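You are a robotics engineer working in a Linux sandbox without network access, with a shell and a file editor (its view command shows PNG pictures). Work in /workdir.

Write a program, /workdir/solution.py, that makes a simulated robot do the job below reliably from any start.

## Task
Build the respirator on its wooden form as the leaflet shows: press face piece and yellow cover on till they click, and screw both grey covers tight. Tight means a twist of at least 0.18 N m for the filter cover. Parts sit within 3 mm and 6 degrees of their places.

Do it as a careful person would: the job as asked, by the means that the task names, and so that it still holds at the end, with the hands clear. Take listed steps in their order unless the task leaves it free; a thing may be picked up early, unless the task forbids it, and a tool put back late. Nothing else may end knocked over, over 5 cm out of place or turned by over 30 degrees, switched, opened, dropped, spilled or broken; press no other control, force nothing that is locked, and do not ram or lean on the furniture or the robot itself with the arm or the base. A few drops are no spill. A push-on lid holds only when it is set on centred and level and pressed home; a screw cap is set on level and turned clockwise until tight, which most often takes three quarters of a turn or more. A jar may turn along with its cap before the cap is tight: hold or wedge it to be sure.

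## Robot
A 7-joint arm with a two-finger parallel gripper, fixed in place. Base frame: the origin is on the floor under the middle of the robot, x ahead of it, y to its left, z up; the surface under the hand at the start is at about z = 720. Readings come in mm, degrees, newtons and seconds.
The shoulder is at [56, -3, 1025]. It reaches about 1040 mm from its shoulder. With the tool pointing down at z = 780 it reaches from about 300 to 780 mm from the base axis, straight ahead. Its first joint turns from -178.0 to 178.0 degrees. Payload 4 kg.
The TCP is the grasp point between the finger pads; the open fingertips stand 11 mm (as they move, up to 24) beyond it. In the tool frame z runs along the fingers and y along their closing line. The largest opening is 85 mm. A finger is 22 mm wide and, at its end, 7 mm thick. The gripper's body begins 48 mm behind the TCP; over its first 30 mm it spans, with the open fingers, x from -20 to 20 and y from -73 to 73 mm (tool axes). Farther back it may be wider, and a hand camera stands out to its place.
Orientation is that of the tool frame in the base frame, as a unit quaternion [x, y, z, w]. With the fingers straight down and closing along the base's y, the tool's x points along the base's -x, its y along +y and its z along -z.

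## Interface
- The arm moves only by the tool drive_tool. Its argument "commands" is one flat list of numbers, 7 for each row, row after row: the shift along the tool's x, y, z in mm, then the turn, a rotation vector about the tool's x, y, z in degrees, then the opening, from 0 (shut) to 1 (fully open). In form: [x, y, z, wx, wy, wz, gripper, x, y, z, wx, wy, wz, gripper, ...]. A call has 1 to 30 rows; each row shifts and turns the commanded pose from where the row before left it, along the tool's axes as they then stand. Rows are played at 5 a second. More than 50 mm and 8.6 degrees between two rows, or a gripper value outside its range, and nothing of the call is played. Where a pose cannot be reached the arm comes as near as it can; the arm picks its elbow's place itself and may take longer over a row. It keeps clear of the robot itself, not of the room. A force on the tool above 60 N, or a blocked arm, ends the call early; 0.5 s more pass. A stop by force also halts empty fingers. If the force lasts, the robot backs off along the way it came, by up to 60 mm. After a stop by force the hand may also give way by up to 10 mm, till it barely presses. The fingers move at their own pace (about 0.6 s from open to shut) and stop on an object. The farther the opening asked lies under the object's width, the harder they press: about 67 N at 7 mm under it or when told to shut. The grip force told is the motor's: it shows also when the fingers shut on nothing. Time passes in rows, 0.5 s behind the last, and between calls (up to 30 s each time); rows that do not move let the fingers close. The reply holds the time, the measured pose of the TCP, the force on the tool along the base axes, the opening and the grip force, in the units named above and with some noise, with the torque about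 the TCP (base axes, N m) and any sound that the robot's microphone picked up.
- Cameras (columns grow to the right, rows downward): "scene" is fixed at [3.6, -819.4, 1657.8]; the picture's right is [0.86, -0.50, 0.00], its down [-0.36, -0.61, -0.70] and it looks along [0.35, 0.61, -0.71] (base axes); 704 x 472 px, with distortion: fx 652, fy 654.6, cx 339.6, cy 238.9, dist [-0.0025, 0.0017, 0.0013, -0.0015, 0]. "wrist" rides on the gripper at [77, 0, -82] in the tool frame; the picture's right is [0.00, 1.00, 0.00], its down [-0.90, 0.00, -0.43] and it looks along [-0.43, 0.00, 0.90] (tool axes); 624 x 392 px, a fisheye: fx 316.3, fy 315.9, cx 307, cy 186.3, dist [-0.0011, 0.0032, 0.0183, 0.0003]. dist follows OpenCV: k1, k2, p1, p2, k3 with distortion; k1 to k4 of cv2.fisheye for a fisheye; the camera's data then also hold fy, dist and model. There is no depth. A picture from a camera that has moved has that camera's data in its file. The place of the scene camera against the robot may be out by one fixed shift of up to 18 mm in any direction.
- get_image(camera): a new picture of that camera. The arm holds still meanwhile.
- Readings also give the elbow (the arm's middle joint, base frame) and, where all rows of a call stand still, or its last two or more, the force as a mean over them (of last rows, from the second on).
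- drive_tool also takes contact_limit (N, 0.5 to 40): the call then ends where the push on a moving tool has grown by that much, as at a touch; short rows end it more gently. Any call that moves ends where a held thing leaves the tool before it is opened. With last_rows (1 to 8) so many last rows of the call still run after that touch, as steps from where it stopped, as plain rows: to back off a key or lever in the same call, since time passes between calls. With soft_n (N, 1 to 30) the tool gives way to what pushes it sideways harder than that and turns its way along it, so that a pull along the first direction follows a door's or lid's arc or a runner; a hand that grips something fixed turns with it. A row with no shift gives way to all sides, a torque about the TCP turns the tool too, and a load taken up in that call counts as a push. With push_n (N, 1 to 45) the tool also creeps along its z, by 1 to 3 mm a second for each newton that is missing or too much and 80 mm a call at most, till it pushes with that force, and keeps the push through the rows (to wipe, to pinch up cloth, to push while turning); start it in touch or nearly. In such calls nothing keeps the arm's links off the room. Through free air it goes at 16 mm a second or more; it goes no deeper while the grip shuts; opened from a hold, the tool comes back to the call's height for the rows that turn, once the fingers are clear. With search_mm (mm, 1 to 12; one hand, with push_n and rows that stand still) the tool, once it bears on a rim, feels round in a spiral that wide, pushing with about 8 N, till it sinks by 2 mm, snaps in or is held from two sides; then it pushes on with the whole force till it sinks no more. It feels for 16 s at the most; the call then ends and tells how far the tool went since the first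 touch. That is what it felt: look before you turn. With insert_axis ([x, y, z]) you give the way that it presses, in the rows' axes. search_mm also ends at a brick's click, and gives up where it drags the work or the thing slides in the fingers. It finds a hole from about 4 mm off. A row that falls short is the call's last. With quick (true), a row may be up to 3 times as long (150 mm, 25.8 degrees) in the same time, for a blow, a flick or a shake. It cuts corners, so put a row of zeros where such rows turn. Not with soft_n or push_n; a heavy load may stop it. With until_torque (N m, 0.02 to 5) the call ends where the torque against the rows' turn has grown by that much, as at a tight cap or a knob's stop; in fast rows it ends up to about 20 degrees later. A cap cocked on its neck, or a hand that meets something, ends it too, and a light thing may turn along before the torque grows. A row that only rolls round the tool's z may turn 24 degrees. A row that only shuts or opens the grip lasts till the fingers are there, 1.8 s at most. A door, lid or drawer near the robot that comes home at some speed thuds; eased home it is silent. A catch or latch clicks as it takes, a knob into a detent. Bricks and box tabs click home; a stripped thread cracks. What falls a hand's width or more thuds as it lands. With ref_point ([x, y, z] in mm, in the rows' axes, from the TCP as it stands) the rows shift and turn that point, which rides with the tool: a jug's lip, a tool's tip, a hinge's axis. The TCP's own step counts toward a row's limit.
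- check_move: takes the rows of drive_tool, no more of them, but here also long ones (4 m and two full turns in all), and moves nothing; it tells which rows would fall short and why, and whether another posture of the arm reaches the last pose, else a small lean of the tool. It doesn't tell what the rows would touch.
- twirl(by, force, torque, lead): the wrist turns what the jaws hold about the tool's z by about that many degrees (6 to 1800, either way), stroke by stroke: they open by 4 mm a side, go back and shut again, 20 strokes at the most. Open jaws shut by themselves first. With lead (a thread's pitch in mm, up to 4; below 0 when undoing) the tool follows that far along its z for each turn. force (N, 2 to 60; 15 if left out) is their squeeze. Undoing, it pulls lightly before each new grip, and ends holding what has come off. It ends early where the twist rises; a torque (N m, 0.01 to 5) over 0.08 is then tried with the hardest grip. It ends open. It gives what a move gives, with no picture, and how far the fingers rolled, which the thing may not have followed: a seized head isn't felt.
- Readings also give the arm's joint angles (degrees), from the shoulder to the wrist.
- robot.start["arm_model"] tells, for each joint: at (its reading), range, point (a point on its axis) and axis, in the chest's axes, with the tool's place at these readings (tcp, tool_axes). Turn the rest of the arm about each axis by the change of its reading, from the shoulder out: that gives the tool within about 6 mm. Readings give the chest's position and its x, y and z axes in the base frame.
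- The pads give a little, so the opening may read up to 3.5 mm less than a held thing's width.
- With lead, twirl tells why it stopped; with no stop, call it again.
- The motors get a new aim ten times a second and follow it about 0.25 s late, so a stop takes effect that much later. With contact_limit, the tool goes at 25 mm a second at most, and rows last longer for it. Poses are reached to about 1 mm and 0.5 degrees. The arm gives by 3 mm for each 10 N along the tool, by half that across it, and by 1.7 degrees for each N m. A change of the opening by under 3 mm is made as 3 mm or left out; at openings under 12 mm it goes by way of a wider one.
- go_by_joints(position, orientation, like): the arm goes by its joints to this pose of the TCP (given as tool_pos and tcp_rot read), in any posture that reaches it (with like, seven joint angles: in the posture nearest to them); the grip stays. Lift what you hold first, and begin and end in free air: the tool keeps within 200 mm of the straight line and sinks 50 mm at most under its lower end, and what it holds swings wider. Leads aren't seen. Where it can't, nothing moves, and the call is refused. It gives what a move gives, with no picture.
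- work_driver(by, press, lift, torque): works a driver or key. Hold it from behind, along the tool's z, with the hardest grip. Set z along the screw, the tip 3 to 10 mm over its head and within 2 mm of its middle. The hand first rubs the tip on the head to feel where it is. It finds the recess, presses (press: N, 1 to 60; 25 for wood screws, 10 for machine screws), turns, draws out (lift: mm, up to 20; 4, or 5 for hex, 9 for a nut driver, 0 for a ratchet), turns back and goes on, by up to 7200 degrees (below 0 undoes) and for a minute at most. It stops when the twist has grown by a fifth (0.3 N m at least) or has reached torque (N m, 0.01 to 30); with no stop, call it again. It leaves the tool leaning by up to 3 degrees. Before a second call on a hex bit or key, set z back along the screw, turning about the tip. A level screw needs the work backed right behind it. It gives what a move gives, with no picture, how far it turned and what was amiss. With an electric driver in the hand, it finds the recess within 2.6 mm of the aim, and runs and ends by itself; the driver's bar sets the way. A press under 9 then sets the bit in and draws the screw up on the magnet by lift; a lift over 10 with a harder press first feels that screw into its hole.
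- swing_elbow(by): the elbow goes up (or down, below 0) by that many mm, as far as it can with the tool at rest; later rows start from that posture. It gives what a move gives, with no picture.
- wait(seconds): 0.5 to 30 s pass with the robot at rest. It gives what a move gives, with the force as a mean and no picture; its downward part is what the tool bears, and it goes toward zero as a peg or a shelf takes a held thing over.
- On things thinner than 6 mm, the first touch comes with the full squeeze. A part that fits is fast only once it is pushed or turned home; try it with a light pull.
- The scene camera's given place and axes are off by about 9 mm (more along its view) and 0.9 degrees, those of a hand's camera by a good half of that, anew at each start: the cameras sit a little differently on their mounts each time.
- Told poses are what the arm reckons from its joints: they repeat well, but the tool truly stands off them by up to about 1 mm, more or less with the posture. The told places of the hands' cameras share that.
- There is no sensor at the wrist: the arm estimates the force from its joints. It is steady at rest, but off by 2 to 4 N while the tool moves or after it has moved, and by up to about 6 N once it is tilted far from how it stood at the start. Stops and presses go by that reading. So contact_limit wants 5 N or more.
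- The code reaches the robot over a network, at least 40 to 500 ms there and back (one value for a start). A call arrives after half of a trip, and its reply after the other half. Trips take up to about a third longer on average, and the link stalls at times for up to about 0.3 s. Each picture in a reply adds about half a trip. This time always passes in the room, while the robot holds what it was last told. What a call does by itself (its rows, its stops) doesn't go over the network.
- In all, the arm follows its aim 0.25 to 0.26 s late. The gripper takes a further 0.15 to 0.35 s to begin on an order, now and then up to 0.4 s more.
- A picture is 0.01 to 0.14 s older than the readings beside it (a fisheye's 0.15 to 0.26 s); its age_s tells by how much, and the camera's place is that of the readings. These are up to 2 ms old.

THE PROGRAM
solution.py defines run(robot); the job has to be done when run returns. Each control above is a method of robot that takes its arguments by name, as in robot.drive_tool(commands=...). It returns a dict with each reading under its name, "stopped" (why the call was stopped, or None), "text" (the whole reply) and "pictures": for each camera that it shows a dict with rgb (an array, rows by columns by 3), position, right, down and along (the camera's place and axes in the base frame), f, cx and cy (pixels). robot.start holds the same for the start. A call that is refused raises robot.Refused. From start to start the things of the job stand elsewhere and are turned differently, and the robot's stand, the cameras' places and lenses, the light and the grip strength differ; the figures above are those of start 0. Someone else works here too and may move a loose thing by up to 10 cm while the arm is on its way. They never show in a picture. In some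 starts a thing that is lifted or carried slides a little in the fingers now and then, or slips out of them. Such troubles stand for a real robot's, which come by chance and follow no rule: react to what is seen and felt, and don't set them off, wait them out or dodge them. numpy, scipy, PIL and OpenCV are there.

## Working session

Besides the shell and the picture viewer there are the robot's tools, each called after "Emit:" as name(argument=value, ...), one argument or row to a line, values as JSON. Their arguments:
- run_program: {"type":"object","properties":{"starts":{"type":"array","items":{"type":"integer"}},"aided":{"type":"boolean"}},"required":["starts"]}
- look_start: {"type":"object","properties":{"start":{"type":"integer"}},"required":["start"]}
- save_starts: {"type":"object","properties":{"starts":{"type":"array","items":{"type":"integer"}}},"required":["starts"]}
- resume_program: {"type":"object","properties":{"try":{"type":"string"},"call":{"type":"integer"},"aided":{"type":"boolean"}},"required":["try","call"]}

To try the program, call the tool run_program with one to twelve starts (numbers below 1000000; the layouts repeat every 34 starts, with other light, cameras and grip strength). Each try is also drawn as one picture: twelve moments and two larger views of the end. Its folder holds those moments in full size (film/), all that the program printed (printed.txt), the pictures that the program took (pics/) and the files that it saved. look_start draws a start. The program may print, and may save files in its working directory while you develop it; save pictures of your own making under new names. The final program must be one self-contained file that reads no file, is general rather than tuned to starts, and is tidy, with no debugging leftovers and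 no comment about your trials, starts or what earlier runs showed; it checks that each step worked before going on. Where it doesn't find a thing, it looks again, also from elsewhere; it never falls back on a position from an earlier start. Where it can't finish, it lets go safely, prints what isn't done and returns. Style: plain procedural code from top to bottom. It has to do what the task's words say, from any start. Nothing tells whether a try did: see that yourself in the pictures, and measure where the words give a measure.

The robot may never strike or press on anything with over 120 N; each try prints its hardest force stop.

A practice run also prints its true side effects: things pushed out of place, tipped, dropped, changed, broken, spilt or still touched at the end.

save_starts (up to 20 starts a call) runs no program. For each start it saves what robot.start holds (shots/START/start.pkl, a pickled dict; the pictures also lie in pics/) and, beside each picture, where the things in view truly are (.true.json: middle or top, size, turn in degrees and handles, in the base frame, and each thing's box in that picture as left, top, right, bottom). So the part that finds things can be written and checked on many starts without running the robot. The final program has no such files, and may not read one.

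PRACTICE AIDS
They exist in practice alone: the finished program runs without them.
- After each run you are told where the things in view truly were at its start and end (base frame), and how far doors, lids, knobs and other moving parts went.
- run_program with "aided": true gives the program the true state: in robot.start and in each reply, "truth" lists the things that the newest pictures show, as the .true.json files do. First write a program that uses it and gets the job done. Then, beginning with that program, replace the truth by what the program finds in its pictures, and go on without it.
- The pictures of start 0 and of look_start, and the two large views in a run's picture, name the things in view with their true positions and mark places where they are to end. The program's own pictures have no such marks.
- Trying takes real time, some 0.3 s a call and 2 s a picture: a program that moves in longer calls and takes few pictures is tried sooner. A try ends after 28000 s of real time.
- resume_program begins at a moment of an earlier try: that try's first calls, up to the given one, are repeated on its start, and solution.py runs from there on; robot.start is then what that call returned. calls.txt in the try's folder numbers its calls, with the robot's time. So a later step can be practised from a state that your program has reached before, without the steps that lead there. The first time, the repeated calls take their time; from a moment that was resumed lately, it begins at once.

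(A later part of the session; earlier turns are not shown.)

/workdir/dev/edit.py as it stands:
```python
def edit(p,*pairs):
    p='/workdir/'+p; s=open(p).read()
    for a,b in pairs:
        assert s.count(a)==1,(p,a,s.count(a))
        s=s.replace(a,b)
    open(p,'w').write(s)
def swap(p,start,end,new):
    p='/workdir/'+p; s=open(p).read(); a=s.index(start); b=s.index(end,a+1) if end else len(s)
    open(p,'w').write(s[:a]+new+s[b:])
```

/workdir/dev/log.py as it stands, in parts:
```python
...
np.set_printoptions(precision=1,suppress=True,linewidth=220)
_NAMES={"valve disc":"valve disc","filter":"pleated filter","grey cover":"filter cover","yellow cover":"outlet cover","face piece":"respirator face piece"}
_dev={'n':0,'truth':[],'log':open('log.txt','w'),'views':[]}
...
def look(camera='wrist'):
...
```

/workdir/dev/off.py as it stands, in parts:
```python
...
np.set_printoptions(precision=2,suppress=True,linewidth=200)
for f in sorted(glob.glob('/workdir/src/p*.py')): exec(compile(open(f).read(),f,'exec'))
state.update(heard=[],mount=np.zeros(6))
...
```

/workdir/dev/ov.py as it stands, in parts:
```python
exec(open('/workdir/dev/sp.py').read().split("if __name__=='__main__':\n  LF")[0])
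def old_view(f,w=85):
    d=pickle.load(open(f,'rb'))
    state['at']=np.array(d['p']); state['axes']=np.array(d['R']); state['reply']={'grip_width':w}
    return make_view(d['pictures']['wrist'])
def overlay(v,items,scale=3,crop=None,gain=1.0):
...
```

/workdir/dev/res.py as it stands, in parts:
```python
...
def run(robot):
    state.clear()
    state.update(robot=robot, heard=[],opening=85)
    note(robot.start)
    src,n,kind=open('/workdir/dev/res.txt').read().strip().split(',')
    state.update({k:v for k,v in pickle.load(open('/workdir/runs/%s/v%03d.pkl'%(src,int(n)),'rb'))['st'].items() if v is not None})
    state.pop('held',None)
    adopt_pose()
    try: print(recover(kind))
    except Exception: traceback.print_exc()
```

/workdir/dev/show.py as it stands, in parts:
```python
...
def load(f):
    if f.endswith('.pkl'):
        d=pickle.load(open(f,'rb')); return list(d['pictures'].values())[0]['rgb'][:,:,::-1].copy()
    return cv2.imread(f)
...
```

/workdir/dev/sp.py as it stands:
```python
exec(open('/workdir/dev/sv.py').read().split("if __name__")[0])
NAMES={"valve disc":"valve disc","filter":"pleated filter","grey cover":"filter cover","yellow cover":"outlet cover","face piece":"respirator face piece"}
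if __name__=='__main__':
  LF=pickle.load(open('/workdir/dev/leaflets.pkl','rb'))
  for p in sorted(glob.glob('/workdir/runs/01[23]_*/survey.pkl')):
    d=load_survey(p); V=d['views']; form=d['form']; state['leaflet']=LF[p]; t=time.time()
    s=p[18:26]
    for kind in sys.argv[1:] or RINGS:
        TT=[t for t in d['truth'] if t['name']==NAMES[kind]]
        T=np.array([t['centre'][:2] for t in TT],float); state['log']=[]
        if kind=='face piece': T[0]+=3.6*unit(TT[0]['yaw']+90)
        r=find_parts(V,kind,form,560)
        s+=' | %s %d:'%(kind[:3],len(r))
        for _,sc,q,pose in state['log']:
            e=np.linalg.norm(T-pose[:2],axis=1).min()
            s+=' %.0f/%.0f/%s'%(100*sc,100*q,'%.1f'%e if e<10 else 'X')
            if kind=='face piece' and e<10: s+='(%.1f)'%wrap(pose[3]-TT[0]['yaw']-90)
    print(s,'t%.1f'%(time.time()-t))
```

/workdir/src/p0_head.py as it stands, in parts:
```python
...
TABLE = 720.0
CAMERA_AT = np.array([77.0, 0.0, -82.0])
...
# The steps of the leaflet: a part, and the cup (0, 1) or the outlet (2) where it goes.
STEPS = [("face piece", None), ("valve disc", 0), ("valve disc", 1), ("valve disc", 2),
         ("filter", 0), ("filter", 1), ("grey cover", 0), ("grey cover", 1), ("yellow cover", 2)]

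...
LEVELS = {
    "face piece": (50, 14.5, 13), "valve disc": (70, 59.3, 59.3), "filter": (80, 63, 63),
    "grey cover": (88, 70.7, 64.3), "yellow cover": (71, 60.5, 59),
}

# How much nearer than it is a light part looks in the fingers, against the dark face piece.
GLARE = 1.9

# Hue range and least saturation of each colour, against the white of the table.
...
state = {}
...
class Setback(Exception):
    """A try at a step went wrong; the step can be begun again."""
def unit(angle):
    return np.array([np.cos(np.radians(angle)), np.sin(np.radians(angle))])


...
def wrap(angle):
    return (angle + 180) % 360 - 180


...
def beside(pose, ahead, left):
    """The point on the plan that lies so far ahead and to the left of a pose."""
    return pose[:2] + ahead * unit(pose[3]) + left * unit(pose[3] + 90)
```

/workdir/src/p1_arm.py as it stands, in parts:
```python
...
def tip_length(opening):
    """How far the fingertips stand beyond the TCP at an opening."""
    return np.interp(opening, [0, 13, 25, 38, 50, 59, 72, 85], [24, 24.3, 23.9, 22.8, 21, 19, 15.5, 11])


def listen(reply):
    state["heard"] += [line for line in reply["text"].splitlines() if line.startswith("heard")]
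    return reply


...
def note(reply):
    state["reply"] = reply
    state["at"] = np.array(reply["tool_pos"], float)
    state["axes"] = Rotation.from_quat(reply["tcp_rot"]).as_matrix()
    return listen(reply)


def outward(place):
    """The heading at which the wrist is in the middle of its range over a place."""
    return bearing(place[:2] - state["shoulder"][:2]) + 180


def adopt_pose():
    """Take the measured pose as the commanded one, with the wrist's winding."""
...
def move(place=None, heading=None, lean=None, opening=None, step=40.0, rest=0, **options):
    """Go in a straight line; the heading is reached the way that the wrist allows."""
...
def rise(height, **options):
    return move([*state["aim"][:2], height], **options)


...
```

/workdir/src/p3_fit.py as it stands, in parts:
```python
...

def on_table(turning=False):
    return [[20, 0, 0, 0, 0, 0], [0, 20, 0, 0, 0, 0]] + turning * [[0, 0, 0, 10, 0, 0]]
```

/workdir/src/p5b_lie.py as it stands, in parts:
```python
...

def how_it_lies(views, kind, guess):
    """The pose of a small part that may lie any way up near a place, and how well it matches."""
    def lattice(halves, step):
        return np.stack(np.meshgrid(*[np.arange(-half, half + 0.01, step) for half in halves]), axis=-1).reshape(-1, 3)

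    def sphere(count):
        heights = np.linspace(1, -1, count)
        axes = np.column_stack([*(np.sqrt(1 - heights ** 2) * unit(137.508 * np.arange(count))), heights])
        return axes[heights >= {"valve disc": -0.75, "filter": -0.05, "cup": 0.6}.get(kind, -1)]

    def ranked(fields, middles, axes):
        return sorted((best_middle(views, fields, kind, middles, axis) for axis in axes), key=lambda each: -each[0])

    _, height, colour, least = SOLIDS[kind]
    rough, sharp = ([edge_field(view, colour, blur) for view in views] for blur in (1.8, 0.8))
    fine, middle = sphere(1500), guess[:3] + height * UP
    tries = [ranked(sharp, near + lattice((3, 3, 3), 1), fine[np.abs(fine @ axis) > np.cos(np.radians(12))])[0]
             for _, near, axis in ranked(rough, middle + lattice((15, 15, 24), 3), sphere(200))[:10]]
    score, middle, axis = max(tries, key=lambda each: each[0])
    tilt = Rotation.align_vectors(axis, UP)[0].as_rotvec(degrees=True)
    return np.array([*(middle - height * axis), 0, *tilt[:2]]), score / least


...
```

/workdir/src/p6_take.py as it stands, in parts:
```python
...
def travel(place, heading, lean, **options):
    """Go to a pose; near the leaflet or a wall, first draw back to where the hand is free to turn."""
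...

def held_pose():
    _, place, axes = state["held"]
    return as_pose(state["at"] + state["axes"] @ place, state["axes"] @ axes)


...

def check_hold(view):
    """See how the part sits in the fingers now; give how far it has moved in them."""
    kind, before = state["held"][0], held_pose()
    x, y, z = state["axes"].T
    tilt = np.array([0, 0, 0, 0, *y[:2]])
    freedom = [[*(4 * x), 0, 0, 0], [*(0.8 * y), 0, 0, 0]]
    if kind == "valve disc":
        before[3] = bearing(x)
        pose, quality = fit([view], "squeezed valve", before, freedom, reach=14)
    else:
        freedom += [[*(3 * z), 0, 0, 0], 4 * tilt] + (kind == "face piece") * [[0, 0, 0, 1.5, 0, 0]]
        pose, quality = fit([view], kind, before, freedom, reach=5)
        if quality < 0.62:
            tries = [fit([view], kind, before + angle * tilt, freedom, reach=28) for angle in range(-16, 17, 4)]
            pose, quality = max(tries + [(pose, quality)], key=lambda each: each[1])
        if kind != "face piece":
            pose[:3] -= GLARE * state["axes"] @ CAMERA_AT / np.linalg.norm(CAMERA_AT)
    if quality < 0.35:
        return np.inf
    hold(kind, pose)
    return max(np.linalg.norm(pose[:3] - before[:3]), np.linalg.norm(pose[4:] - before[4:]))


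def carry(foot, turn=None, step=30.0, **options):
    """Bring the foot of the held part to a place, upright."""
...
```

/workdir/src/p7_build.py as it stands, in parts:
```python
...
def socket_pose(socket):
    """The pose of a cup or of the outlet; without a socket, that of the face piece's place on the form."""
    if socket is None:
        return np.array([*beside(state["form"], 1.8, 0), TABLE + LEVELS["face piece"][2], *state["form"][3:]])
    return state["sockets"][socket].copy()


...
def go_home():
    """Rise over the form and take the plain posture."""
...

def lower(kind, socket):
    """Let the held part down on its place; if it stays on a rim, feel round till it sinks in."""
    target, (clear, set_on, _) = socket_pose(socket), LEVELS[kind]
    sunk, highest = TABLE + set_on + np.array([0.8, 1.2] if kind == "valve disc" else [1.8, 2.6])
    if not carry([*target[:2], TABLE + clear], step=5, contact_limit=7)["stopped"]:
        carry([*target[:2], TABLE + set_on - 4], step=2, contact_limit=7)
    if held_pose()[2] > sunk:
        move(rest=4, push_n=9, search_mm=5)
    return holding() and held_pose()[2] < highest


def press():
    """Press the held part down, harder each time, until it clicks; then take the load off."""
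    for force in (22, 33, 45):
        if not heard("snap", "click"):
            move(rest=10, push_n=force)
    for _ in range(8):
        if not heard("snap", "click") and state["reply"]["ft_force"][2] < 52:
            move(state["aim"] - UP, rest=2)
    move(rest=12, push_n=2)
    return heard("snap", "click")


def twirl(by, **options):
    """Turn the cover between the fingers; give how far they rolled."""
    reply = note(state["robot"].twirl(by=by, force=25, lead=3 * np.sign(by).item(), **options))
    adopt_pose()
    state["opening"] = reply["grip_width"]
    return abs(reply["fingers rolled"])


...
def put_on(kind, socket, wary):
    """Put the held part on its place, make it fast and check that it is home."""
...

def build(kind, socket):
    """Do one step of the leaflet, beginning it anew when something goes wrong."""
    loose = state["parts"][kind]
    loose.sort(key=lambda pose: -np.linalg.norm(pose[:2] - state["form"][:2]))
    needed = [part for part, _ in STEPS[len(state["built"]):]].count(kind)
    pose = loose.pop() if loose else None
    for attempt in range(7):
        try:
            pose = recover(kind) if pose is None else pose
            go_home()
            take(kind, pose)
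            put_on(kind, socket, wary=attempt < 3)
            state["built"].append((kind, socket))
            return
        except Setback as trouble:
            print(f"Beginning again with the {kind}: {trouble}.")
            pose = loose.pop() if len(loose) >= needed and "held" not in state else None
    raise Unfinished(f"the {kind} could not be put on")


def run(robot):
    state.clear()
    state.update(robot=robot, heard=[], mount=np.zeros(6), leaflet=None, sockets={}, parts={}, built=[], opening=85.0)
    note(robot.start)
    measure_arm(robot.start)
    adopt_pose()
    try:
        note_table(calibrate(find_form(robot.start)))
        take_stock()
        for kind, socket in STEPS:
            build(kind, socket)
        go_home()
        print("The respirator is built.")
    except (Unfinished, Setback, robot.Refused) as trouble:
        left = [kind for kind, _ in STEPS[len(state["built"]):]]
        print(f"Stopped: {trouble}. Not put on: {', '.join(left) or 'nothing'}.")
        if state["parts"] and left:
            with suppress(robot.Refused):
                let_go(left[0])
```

```bash
cd /workdir && cat dev/ov.py | head -30; cat > dev/t13.py <<'EOF'
import sys,glob,pickle,os
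sys.path.insert(0,'/workdir'); os.chdir('/tmp')
import numpy as np
src=''.join(open(f).read() for f in sorted(glob.glob('/workdir/src/p*.py'),key=lambda f:f.replace('p5_','p5a')))
G={}; exec(src,G); state=G['state']
N={"valve disc":"valve disc","filter":"pleated filter","grey cover":"filter cover","yellow cover":"outlet cover","face piece":"respirator face piece"}
rows=[]
for run in sorted(glob.glob('/workdir/runs/02[167]_*')+glob.glob('/workdir/runs/03[56]_*')+glob.glob('/workdir/runs/03[7-9]_*')+glob.glob('/workdir/runs/04*_*')):
    fs=sorted(glob.glob(run+'/v*.pkl')); D=[pickle.load(open(f,'rb')) for f in fs]
    if not D or not D[-1]['truth']: continue
    for d in D:
        st=d['st']
        if not st.get('held') or not st['sockets'] : continue
        kind=st['held'][0]
        if kind=='face piece': continue
        state.clear(); state.update(st); state['at'],state['axes'],w=d['hand']; state['reply']={'grip_width':w}
        before=G['held_pose']()
        T=[t for t in d['truth'] if t['name']==N[kind] and np.linalg.norm(np.array(t['centre'][:2])-before[:2])<15 and t['centre'][2]>815]
        if not T: continue
        sk=min(st['sockets'],key=lambda k:np.linalg.norm(st['sockets'][k][:2]-before[:2]))
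        sock=st['sockets'][sk]
        ts=[t['centre'][:2] for e in D for t in e['truth'] if t['name'] in N.values() and 'face' not in t['name'] and 785<t['centre'][2]<798 and t['tilt']<2 and np.linalg.norm(np.array(t['centre'][:2])-sock[:2])<3]
        if not ts: continue
        tsock=np.unique(ts,axis=0).mean(axis=0)
        view=G['make_view'](d['pic'])
        G['GLARE']=0; G['check_hold'](view); after=G['held_pose']()
        s2=sock.copy()
        face,q=G['fit']([view],'face piece',st['face'],G['on_table'](True),reach=5); s2[:2]=G['beside'](face,*G['SOCKETS'][sk][1:])
        x,y=state['axes'][:2,0],state['axes'][:2,1]; M=np.array([x,y])
        tp=np.array(T[0]['centre'][:2])
        rows.append((kind,run[-12:],*(M@(tp-before[:2])),*(M@(tp-after[:2])),*(M@(tsock-sock[:2])),*(M@(tsock-s2[:2])),q,after[2]-before[2],sk))
pickle.dump(rows,open('/workdir/dev/t13.pkl','wb'))
for kind in N:
    R=np.array([r[2:] for r in rows if r[0]==kind],float)
    if not len(R): continue
    print(kind,len(R))
    for name,a in (('part before',R[:,0:2]),('part after',R[:,2:4]),('socket',R[:,4:6]),('socket refit',R[:,6:8]),('before-socket',R[:,0:2]-R[:,4:6]),('after-socket',R[:,2:4]-R[:,4:6]),('before-refit',R[:,0:2]-R[:,6:8]),('after-refit',R[:,2:4]-R[:,6:8]),('after-before',R[:,0:2]-R[:,2:4])):
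        print('   %-14s median %5.2f %5.2f  sd %.2f %.2f'%(name,*np.median(a,axis=0),*(1.48*np.median(np.abs(a-np.median(a,axis=0)),axis=0))))
    print('   dz %.2f %.2f  q %.2f'%(np.median(R[:,9]),R[:,9].std(),np.median(R[:,8])))
EOF
python3 dev/t13.py
```

```text
exec(open('/workdir/dev/sp.py').read().split("if __name__=='__main__':\n  LF")[0])
def old_view(f,w=85):
    d=pickle.load(open(f,'rb'))
    state['at']=np.array(d['p']); state['axes']=np.array(d['R']); state['reply']={'grip_width':w}
    return make_view(d['pictures']['wrist'])
def overlay(v,items,scale=3,crop=None,gain=1.0):
    im=(np.clip(v['rgb']*gain,0,1)**0.7*255).astype(np.uint8)[:,:,::-1]
    im=cv2.resize(im,None,fx=scale,fy=scale,interpolation=cv2.INTER_CUBIC); allp=[]
    for kind,pose in items:
        e=find_edges(v,kind,pose,0.5,1.25); m=misfit(e,pose)
        px=project(v,pose[:3]+e['points']@pose_axes(pose).T); allp.append(px)
        for p,w,mm,s in zip(px,e['weight'],m,e['seen']):
            c=(0,255,0) if w>0.3 and abs(mm)<0.9 else (0,0,255) if s else (255,0,0)
            cv2.circle(im,tuple(np.rint((p+0.5)*scale-0.5).astype(int).tolist()),1,c,-1)
    if crop is None:
        a=np.concatenate(allp); crop=[*np.maximum(a.min(0)-25,0),*(a.max(0)+25)]
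    c=(np.array(crop)*scale).astype(int)
    return im[c[1]:c[3],c[0]:c[2]]
def V(run,n):
    d=pickle.load(open(glob.glob(f'/workdir/runs/{run}/v{n:03d}.pkl')[0],'rb'))
    state.update({k:v for k,v in d['st'].items() if v is not None}); state['face']=d['st']['face']
    state['at'],state['axes'],w=d['hand']; state['reply']={'grip_width':w}
    v=make_view(d['pic']); v['truth']=d['truth']; v['n']=n; return v
valve disc 75
   part before    median  0.54  0.10  sd 0.55 0.58
   part after     median  0.62 -0.28  sd 0.65 0.74
   socket         median -0.19 -0.13  sd 0.66 0.57
   socket refit   median -0.15 -0.18  sd 0.64 0.54
   before-socket  median  0.77  0.33  sd 0.61 0.48
   after-socket   median  0.85 -0.05  sd 0.66 0.56
   before-refit   median  0.69  0.27  sd 0.50 0.48
   after-refit    median  0.78 -0.06  sd 0.56 0.50
   after-before   median -0.07  0.35  sd 0.24 0.44
   dz 0.00 0.00  q 0.72
filter 53
   part before    median -0.07  0.06  sd 0.55 0.62
   part after     median -1.35 -0.27  sd 0.38 0.55
   socket         median -0.12 -0.05  sd 0.74 0.50
   socket refit   median  0.13 -0.03  sd 0.78 0.86
   before-socket  median  0.09  0.11  sd 0.80 0.58
   after-socket   median -1.13 -0.20  sd 0.54 0.62
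   before-refit   median -0.39  0.05  sd 0.85 0.83
   after-refit    median -1.48 -0.24  sd 0.69 0.60
   after-before   median  1.21  0.31  sd 0.39 0.41
   dz 1.55 0.45  q 0.36
grey cover 49
   part before    median -0.07  0.10  sd 0.63 0.59
   part after     median -0.94 -0.38  sd 0.50 0.55
   socket         median -0.08 -0.04  sd 0.67 0.50
   socket refit   median  0.01  0.55  sd 0.92 2.04
   before-socket  median  0.16  0.09  sd 0.70 0.73
   after-socket   median -0.89 -0.29  sd 0.55 0.56
   before-refit   median -0.01 -0.55  sd 0.92 2.11
   after-refit    median -0.85 -0.86  sd 0.82 2.11
   after-before   median  0.92  0.50  sd 0.32 0.39
   dz 1.11 0.27  q 0.34
yellow cover 23
   part before    median -0.15  0.05  sd 0.53 0.61
   part after     median -1.03 -0.34  sd 0.56 0.50
   socket         median -0.23 -0.30  sd 0.60 0.45
   socket refit   median  0.13  0.06  sd 0.86 0.62
   before-socket  median -0.12  0.39  sd 0.58 0.82
   after-socket   median -1.12  0.20  sd 0.58 0.54
   before-refit   median -0.17  0.18  sd 0.64 0.76
   after-refit    median -1.26 -0.08  sd 0.80 0.78
   after-before   median  0.96  0.20  sd 0.38 0.50
   dz 1.44 0.35  q 0.36
```

```bash
cd /workdir && python3 - <<'EOF'
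import sys; sys.path.insert(0,'/workdir/dev')
from edit import *
edit('src/p0_head.py',
('''# How much nearer than it is a light part looks in the fingers, against the dark face piece.
GLARE = 1.9
''','''# By how much a light part in the fingers looks out of place against the dark face piece, in the tool frame.
GLARE = {
    "face piece": (0, 0, 0), "valve disc": (-0.75, 0, 0), "filter": (1.15, 0, -1.5),
    "grey cover": (0.9, 0, -1.1), "yellow cover": (1.1, 0, -1.4),
}

# Where to try a part that stays on a rim: distance and direction from the middle of its place.
PROBES = [(0, 0)] + [(1.1, angle) for angle in (180, 0, 240, 60, 120, 300)]
PROBES += [(2.1, angle) for angle in (180, 0, 225, 45, 135, 315, 90, 270)]
'''))
edit('src/p6_take.py',
('''        if kind != "face piece":
            pose[:3] -= GLARE * state["axes"] @ CAMERA_AT / np.linalg.norm(CAMERA_AT)
    if quality < 0.35:
        return np.inf
''','''    if quality < 0.35:
        return np.inf
    pose[:3] -= state["axes"] @ GLARE[kind]
'''))
swap('src/p7_build.py','def lower(','def press(','''def lower(kind, socket):
    """Let the held part down on its place; if it stays on a rim, lift it and try a little to the side."""
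    target, (clear, set_on, _) = socket_pose(socket), LEVELS[kind]
    if carry([*target[:2], TABLE + clear], step=5, contact_limit=7)["stopped"] and held_pose()[2] > TABLE + clear + 2:
        return False
    for distance, direction in PROBES:
        place = beside(target, *(distance * unit(direction)))
        if distance:
            carry([*held_pose()[:2], TABLE + clear], step=5)
            carry([*place, TABLE + clear], rest=1)
        carry([*place, TABLE + set_on - 4], step=2, contact_limit=7)
        if held_pose()[2] < TABLE + set_on + (0.9 if kind == "valve disc" else 1.5):
            return True
    return False


''')
edit('src/p7_build.py',
('''    """Press the held part down, harder each time''','''    """Press down, harder each time'''),
('''def twirl(''','''def press_face():
    """Press the face piece home again, with the shut fingers between its cups."""
    face = state["face"]
    heading = min((face[3] - 90, face[3] + 90), key=lambda heading: abs(wrap(heading - outward(face))))
    rise(max(state["aim"][2], TABLE + 150))
    travel(np.array([*face[:2], TABLE + 150]), heading, 0, opening=0)
    rise(TABLE + 125)
    rise(TABLE + 65, step=4, contact_limit=9)
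    if state["at"][2] - tip_length(0) > TABLE + 66:
        raise Setback("the fingers met something on the way down to the face piece")
    state["heard"].clear()
    press()
    state["popped"] = False
    rise(TABLE + 150, step=15)
    move(opening=85)


def twirl('''),
('''            put_on(kind, socket, wary=attempt < 3)
            state["built"].append((kind, socket))
''','''            put_on(kind, socket, wary=attempt < 3)
            state["built"].append((kind, socket))
'''),
('''            build(kind, socket)
''','''            build(kind, socket)
            if state["popped"]:
                press_face()
'''),
('''    state.update(robot=robot, heard=[], mount=np.zeros(6), leaflet=None, sockets={}, parts={}, built=[], opening=85.0)
''','''    state.update(robot=robot, opening=85.0, heard=[], popped=False, mount=np.zeros(6))
    state.update(leaflet=None, sockets={}, parts={}, built=[])
'''))
edit('src/p1_arm.py',
('''    state["heard"] += [line for line in reply["text"].splitlines() if line.startswith("heard")]
''','''    sounds = [line for line in reply["text"].splitlines() if line.startswith("heard")]
    state["heard"] += sounds
    state["popped"] |= any("pop" in line for line in sounds)
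'''))
EOF
cat > dev/res2.py <<'EOF'

def run(robot):
    state.clear()
    state.update(robot=robot, heard=[],opening=85,popped=False)
    note(robot.start)
    state.update({k:v for k,v in pickle.load(open('/workdir/runs/036_start38/v071.pkl','rb'))['st'].items() if v is not None})
    state.pop('held',None)
    def T(): look(); return [(t['centre'],t['foot_top_z'],t['tilt']) for t in _dev['truth'] if 'face' in t['name']]
    print(T())
    adopt_pose()
    press_face(); print(state['heard'])
    go_home()
    print(T())
EOF
dev/build.sh dev/log.py dev/res2.py; python3 dev/t10.py 036_start36 35,36,37,38,39,40
```

```text
35 [ 378.2  570.3 1000.1] [('filter cover', [574.0, 245.0, 732.0], 0), ('filter cover', [839.0, 311.0, 732.0], 0)]
36 [389.2 562.4 999.9] [('filter cover', [574.0, 245.0, 732.0], 0), ('filter cover', [839.0, 311.0, 732.0], 0)]
37 [401.2 557.2 999.7] [('filter cover', [574.0, 245.0, 732.0], 0), ('filter cover', [839.0, 311.0, 732.0], 0)]
38 [377.4 626.6 844.7] [('filter cover', [574.0, 245.0, 732.0], 0), ('filter cover', [839.0, 311.0, 732.0], 0)]
39 [397.1 618.6 844.9] [('filter cover', [574.0, 245.0, 732.0], 0), ('filter cover', [839.0, 311.0, 732.0], 0)]
40 [436.6 590.2 844.8] [('filter cover', [574.0, 245.0, 732.0], 0), ('filter cover', [839.0, 311.0, 732.0], 0)]
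```

Emit:
resume_program(
  try="036_start38",
  call=345,
  aided=true,
)

```text
start 38: the program ran to its end; ended at 681 s after 14 calls; force stops 0; side effects: none; picture: runs/037_start38/film.png
truly, at the start (base frame, mm): valve disc middle [315.0, 575.0, 729.0], turned 166.0 degrees; valve disc middle [349.0, 212.0, 729.0], turned 89.0 degrees; valve disc middle [425.0, 539.0, 729.0], turned 45.0 degrees; pleated filter middle [448.0, 235.0, 731.0], turned 68.0 degrees; pleated filter middle [603.0, 304.0, 731.0], turned -52.0 degrees; respirator face piece middle [288.0, 393.0, 751.0], turned -30.0 degrees; filter cover middle [612.0, 425.0, 732.0], turned -114.0 degrees; filter cover middle [699.0, 265.0, 732.0], turned -158.0 degrees; outlet cover middle [546.0, 207.0, 731.0], turned 134.0 degrees
truly, at the end (base frame, mm): valve disc middle [430.0, 361.0, 788.0], turned 171.0 degrees; pleated filter middle [437.0, 429.0, 794.0], turned 81.0 degrees; pleated filter middle [499.0, 366.0, 794.0], turned -34.0 degrees; respirator face piece middle [466.0, 395.0, 764.0], turned -46.0 degrees; filter cover middle [437.0, 429.0, 796.0], turned -117.0 degrees; filter cover middle [499.0, 366.0, 796.0], turned -148.0 degrees; outlet cover middle [431.0, 361.0, 790.0], turned 152.0 degrees; respirator leaflet middle [651.0, 624.0, 853.0], turned -46.0 degrees; glove pack middle [700.0, 92.0, 739.0], turned 44.0 degrees
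[([466.0, 395.0, 765.0], [734.0, 796.0], 0)]
['heard: snap']
[([466.0, 395.0, 764.0], [733.0, 795.0], 0)]
```

View /workdir/dev/t.png

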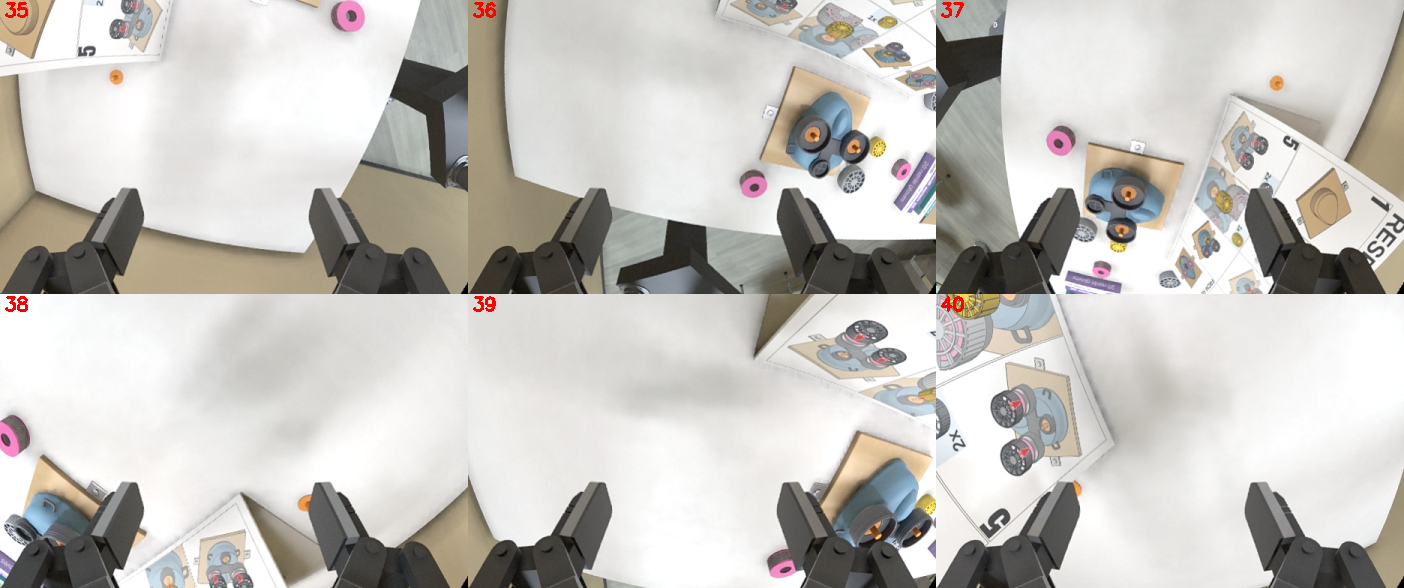

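```bash
cd /workdir && cat > dev/t14.py <<'EOF'
import sys,glob,pickle,os,time
os.environ['OMP_NUM_THREADS']='1'; os.environ['OPENBLAS_NUM_THREADS']='1'
import numpy as np
from multiprocessing import Pool
src=''.join(open(f).read() for f in sorted(glob.glob('/workdir/src/p*.py'),key=lambda f:f.replace('p5_','p5a')))
for a,b in zip(sys.argv[2::2],sys.argv[3::2]): assert a in src,a; src=src.replace(a,b)
G={}; exec(src,G); state=G['state']; G['cv2'].setNumThreads(1)
KIND=sys.argv[1]
N={"valve disc":"valve disc","filter":"pleated filter","grey cover":"filter cover","yellow cover":"outlet cover","face piece":"respirator face piece"}
def job(f):
    e=pickle.load(open(f,'rb')); views=[]; T=[]
    for n in range(e['n'],e['n']+3):
        d=pickle.load(open(os.path.dirname(f)+'/v%03d.pkl'%n,'rb'))
        state.clear(); state.update(d['st']); state['at'],state['axes'],w=d['hand']; state['reply']={'grip_width':w}
        views.append(G['make_view'](d['pic'])); T+=[t for t in d['truth'] if t['name']==N[KIND]]
    t0=time.time(); pose,m=G['how_it_lies'](views,KIND,e['guess']); mid=pose[:3]+G['SOLIDS'][KIND][1]*G['pose_axes'](pose)[:,2]
    t=min(T,key=lambda t:np.linalg.norm(np.array(t['centre'][:2])-e['guess'][:2])) if T else None
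    off=np.linalg.norm(np.array(t['centre'][:2])-e['guess'][:2]) if t else 999
    err=min([np.linalg.norm(np.array(t['centre'])-mid) for t in T]+[999])
    return (f[14:],m,off,err,t and t['tilt'],np.linalg.norm(pose[4:]),mid[2],time.time()-t0)
fs=[f for f in sorted(glob.glob('/workdir/runs/0[2-9]*/e*.pkl')) if pickle.load(open(f,'rb'))['kind']==KIND]
with Pool(2) as p: R=p.map(job,fs)
pickle.dump(R,open('/workdir/dev/t14.pkl','wb'))
good=[r for r in R if r[3]<6]; bad=[r for r in R if r[3]>=6]
print('time %.1f'%np.mean([r[7] for r in R]),len(good),len(bad))
print('GOOD',' '.join('%.2f(t%d%s)'%(r[1],r[4],'' if abs(r[4]-r[5])<12 else '!%d'%r[5]) for r in sorted(good,key=lambda r:r[1])))
print('MISSED',' '.join('%.2f(off%d,t%d)'%(r[1],r[2],r[4]) for r in sorted(bad,key=lambda r:-r[1]) if r[2]<45))
print('FALSE',' '.join('%.2f(t%d,z%d)'%(r[1],r[5],r[6]) for r in sorted(bad,key=lambda r:-r[1])[:14] if r[2]>=45))
EOF
time python3 dev/t14.py "grey cover"; time python3 dev/t14.py "grey cover" "lattice((15, 15, 24), 3)" "lattice((30, 30, 24), 3)"
```

```text
time 5.1 34 42
GOOD 0.82(t0!12) 0.90(t0!157) 0.97(t90) 0.99(t90) 0.99(t90) 1.04(t90) 1.05(t0) 1.12(t90) 1.27(t90) 1.36(t35) 1.43(t0) 1.44(t180) 1.45(t180) 1.46(t0) 1.47(t180) 1.47(t180) 1.48(t180) 1.48(t180) 1.48(t180) 1.48(t180) 1.49(t180) 1.49(t180) 1.50(t180) 1.51(t0) 1.51(t180) 1.52(t180) 1.53(t180) 1.54(t0) 1.55(t0) 1.57(t0) 1.57(t170) 1.59(t0) 1.59(t0) 1.69(t0)
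MISSED 0.91(off22,t90) 0.91(off28,t90) 0.91(off25,t90) 0.89(off27,t90) 0.87(off25,t0) 0.81(off28,t0) 0.79(off21,t0) 0.76(off34,t0)
FALSE 1.15(t98,z723) 1.12(t101,z771) 1.12(t87,z735) 1.07(t111,z769) 1.05(t69,z727) 1.03(t69,z728) 1.01(t69,z727) 0.96(t86,z730) 0.94(t66,z742) 0.93(t64,z728) 0.91(t67,z721)
Still running in the background as job /tmp/bash_jobs.1000/de7f2daeb667 (pid 6925).
real	3m24.739s
user	6m24.405s
sys	0m3.704s
```

```bash
cd /workdir; cat /tmp/bash_jobs.1000/de7f2daeb667/stdout | tail -80; cat /tmp/bash_jobs.1000/de7f2daeb667/rc; wc -l src/*.py; ls runs | tail -30
```

```text
time 5.1 34 42
GOOD 0.82(t0!12) 0.90(t0!157) 0.97(t90) 0.99(t90) 0.99(t90) 1.04(t90) 1.05(t0) 1.12(t90) 1.27(t90) 1.36(t35) 1.43(t0) 1.44(t180) 1.45(t180) 1.46(t0) 1.47(t180) 1.47(t180) 1.48(t180) 1.48(t180) 1.48(t180) 1.48(t180) 1.49(t180) 1.49(t180) 1.50(t180) 1.51(t0) 1.51(t180) 1.52(t180) 1.53(t180) 1.54(t0) 1.55(t0) 1.57(t0) 1.57(t170) 1.59(t0) 1.59(t0) 1.69(t0)
MISSED 0.91(off22,t90) 0.91(off28,t90) 0.91(off25,t90) 0.89(off27,t90) 0.87(off25,t0) 0.81(off28,t0) 0.79(off21,t0) 0.76(off34,t0)
FALSE 1.15(t98,z723) 1.12(t101,z771) 1.12(t87,z735) 1.07(t111,z769) 1.05(t69,z727) 1.03(t69,z728) 1.01(t69,z727) 0.96(t86,z730) 0.94(t66,z742) 0.93(t64,z728) 0.91(t67,z721)
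  134 src/p0_head.py
  122 src/p1_arm.py
  117 src/p2_cam.py
  105 src/p3_fit.py
  126 src/p4_survey.py
  120 src/p5_find.py
  153 src/p5b_lie.py
  374 src/p6_take.py
  228 src/p7_build.py
 1479 total
026_start11
026_start12
026_start16
026_start17
027_start16
027_start17
027_start18
027_start19
028_start18
029_start16
030_start18
031_start16
032_start18
033_start17
034_start19
035_start1
035_start2
035_start3
035_start9
036_start34
036_start35
036_start36
036_start37
036_start38
036_start39
036_start40
036_start41
036_start42
036_start43
037_start38cat: /tmp/bash_jobs.1000/de7f2daeb667/rc: No such file or directory
```

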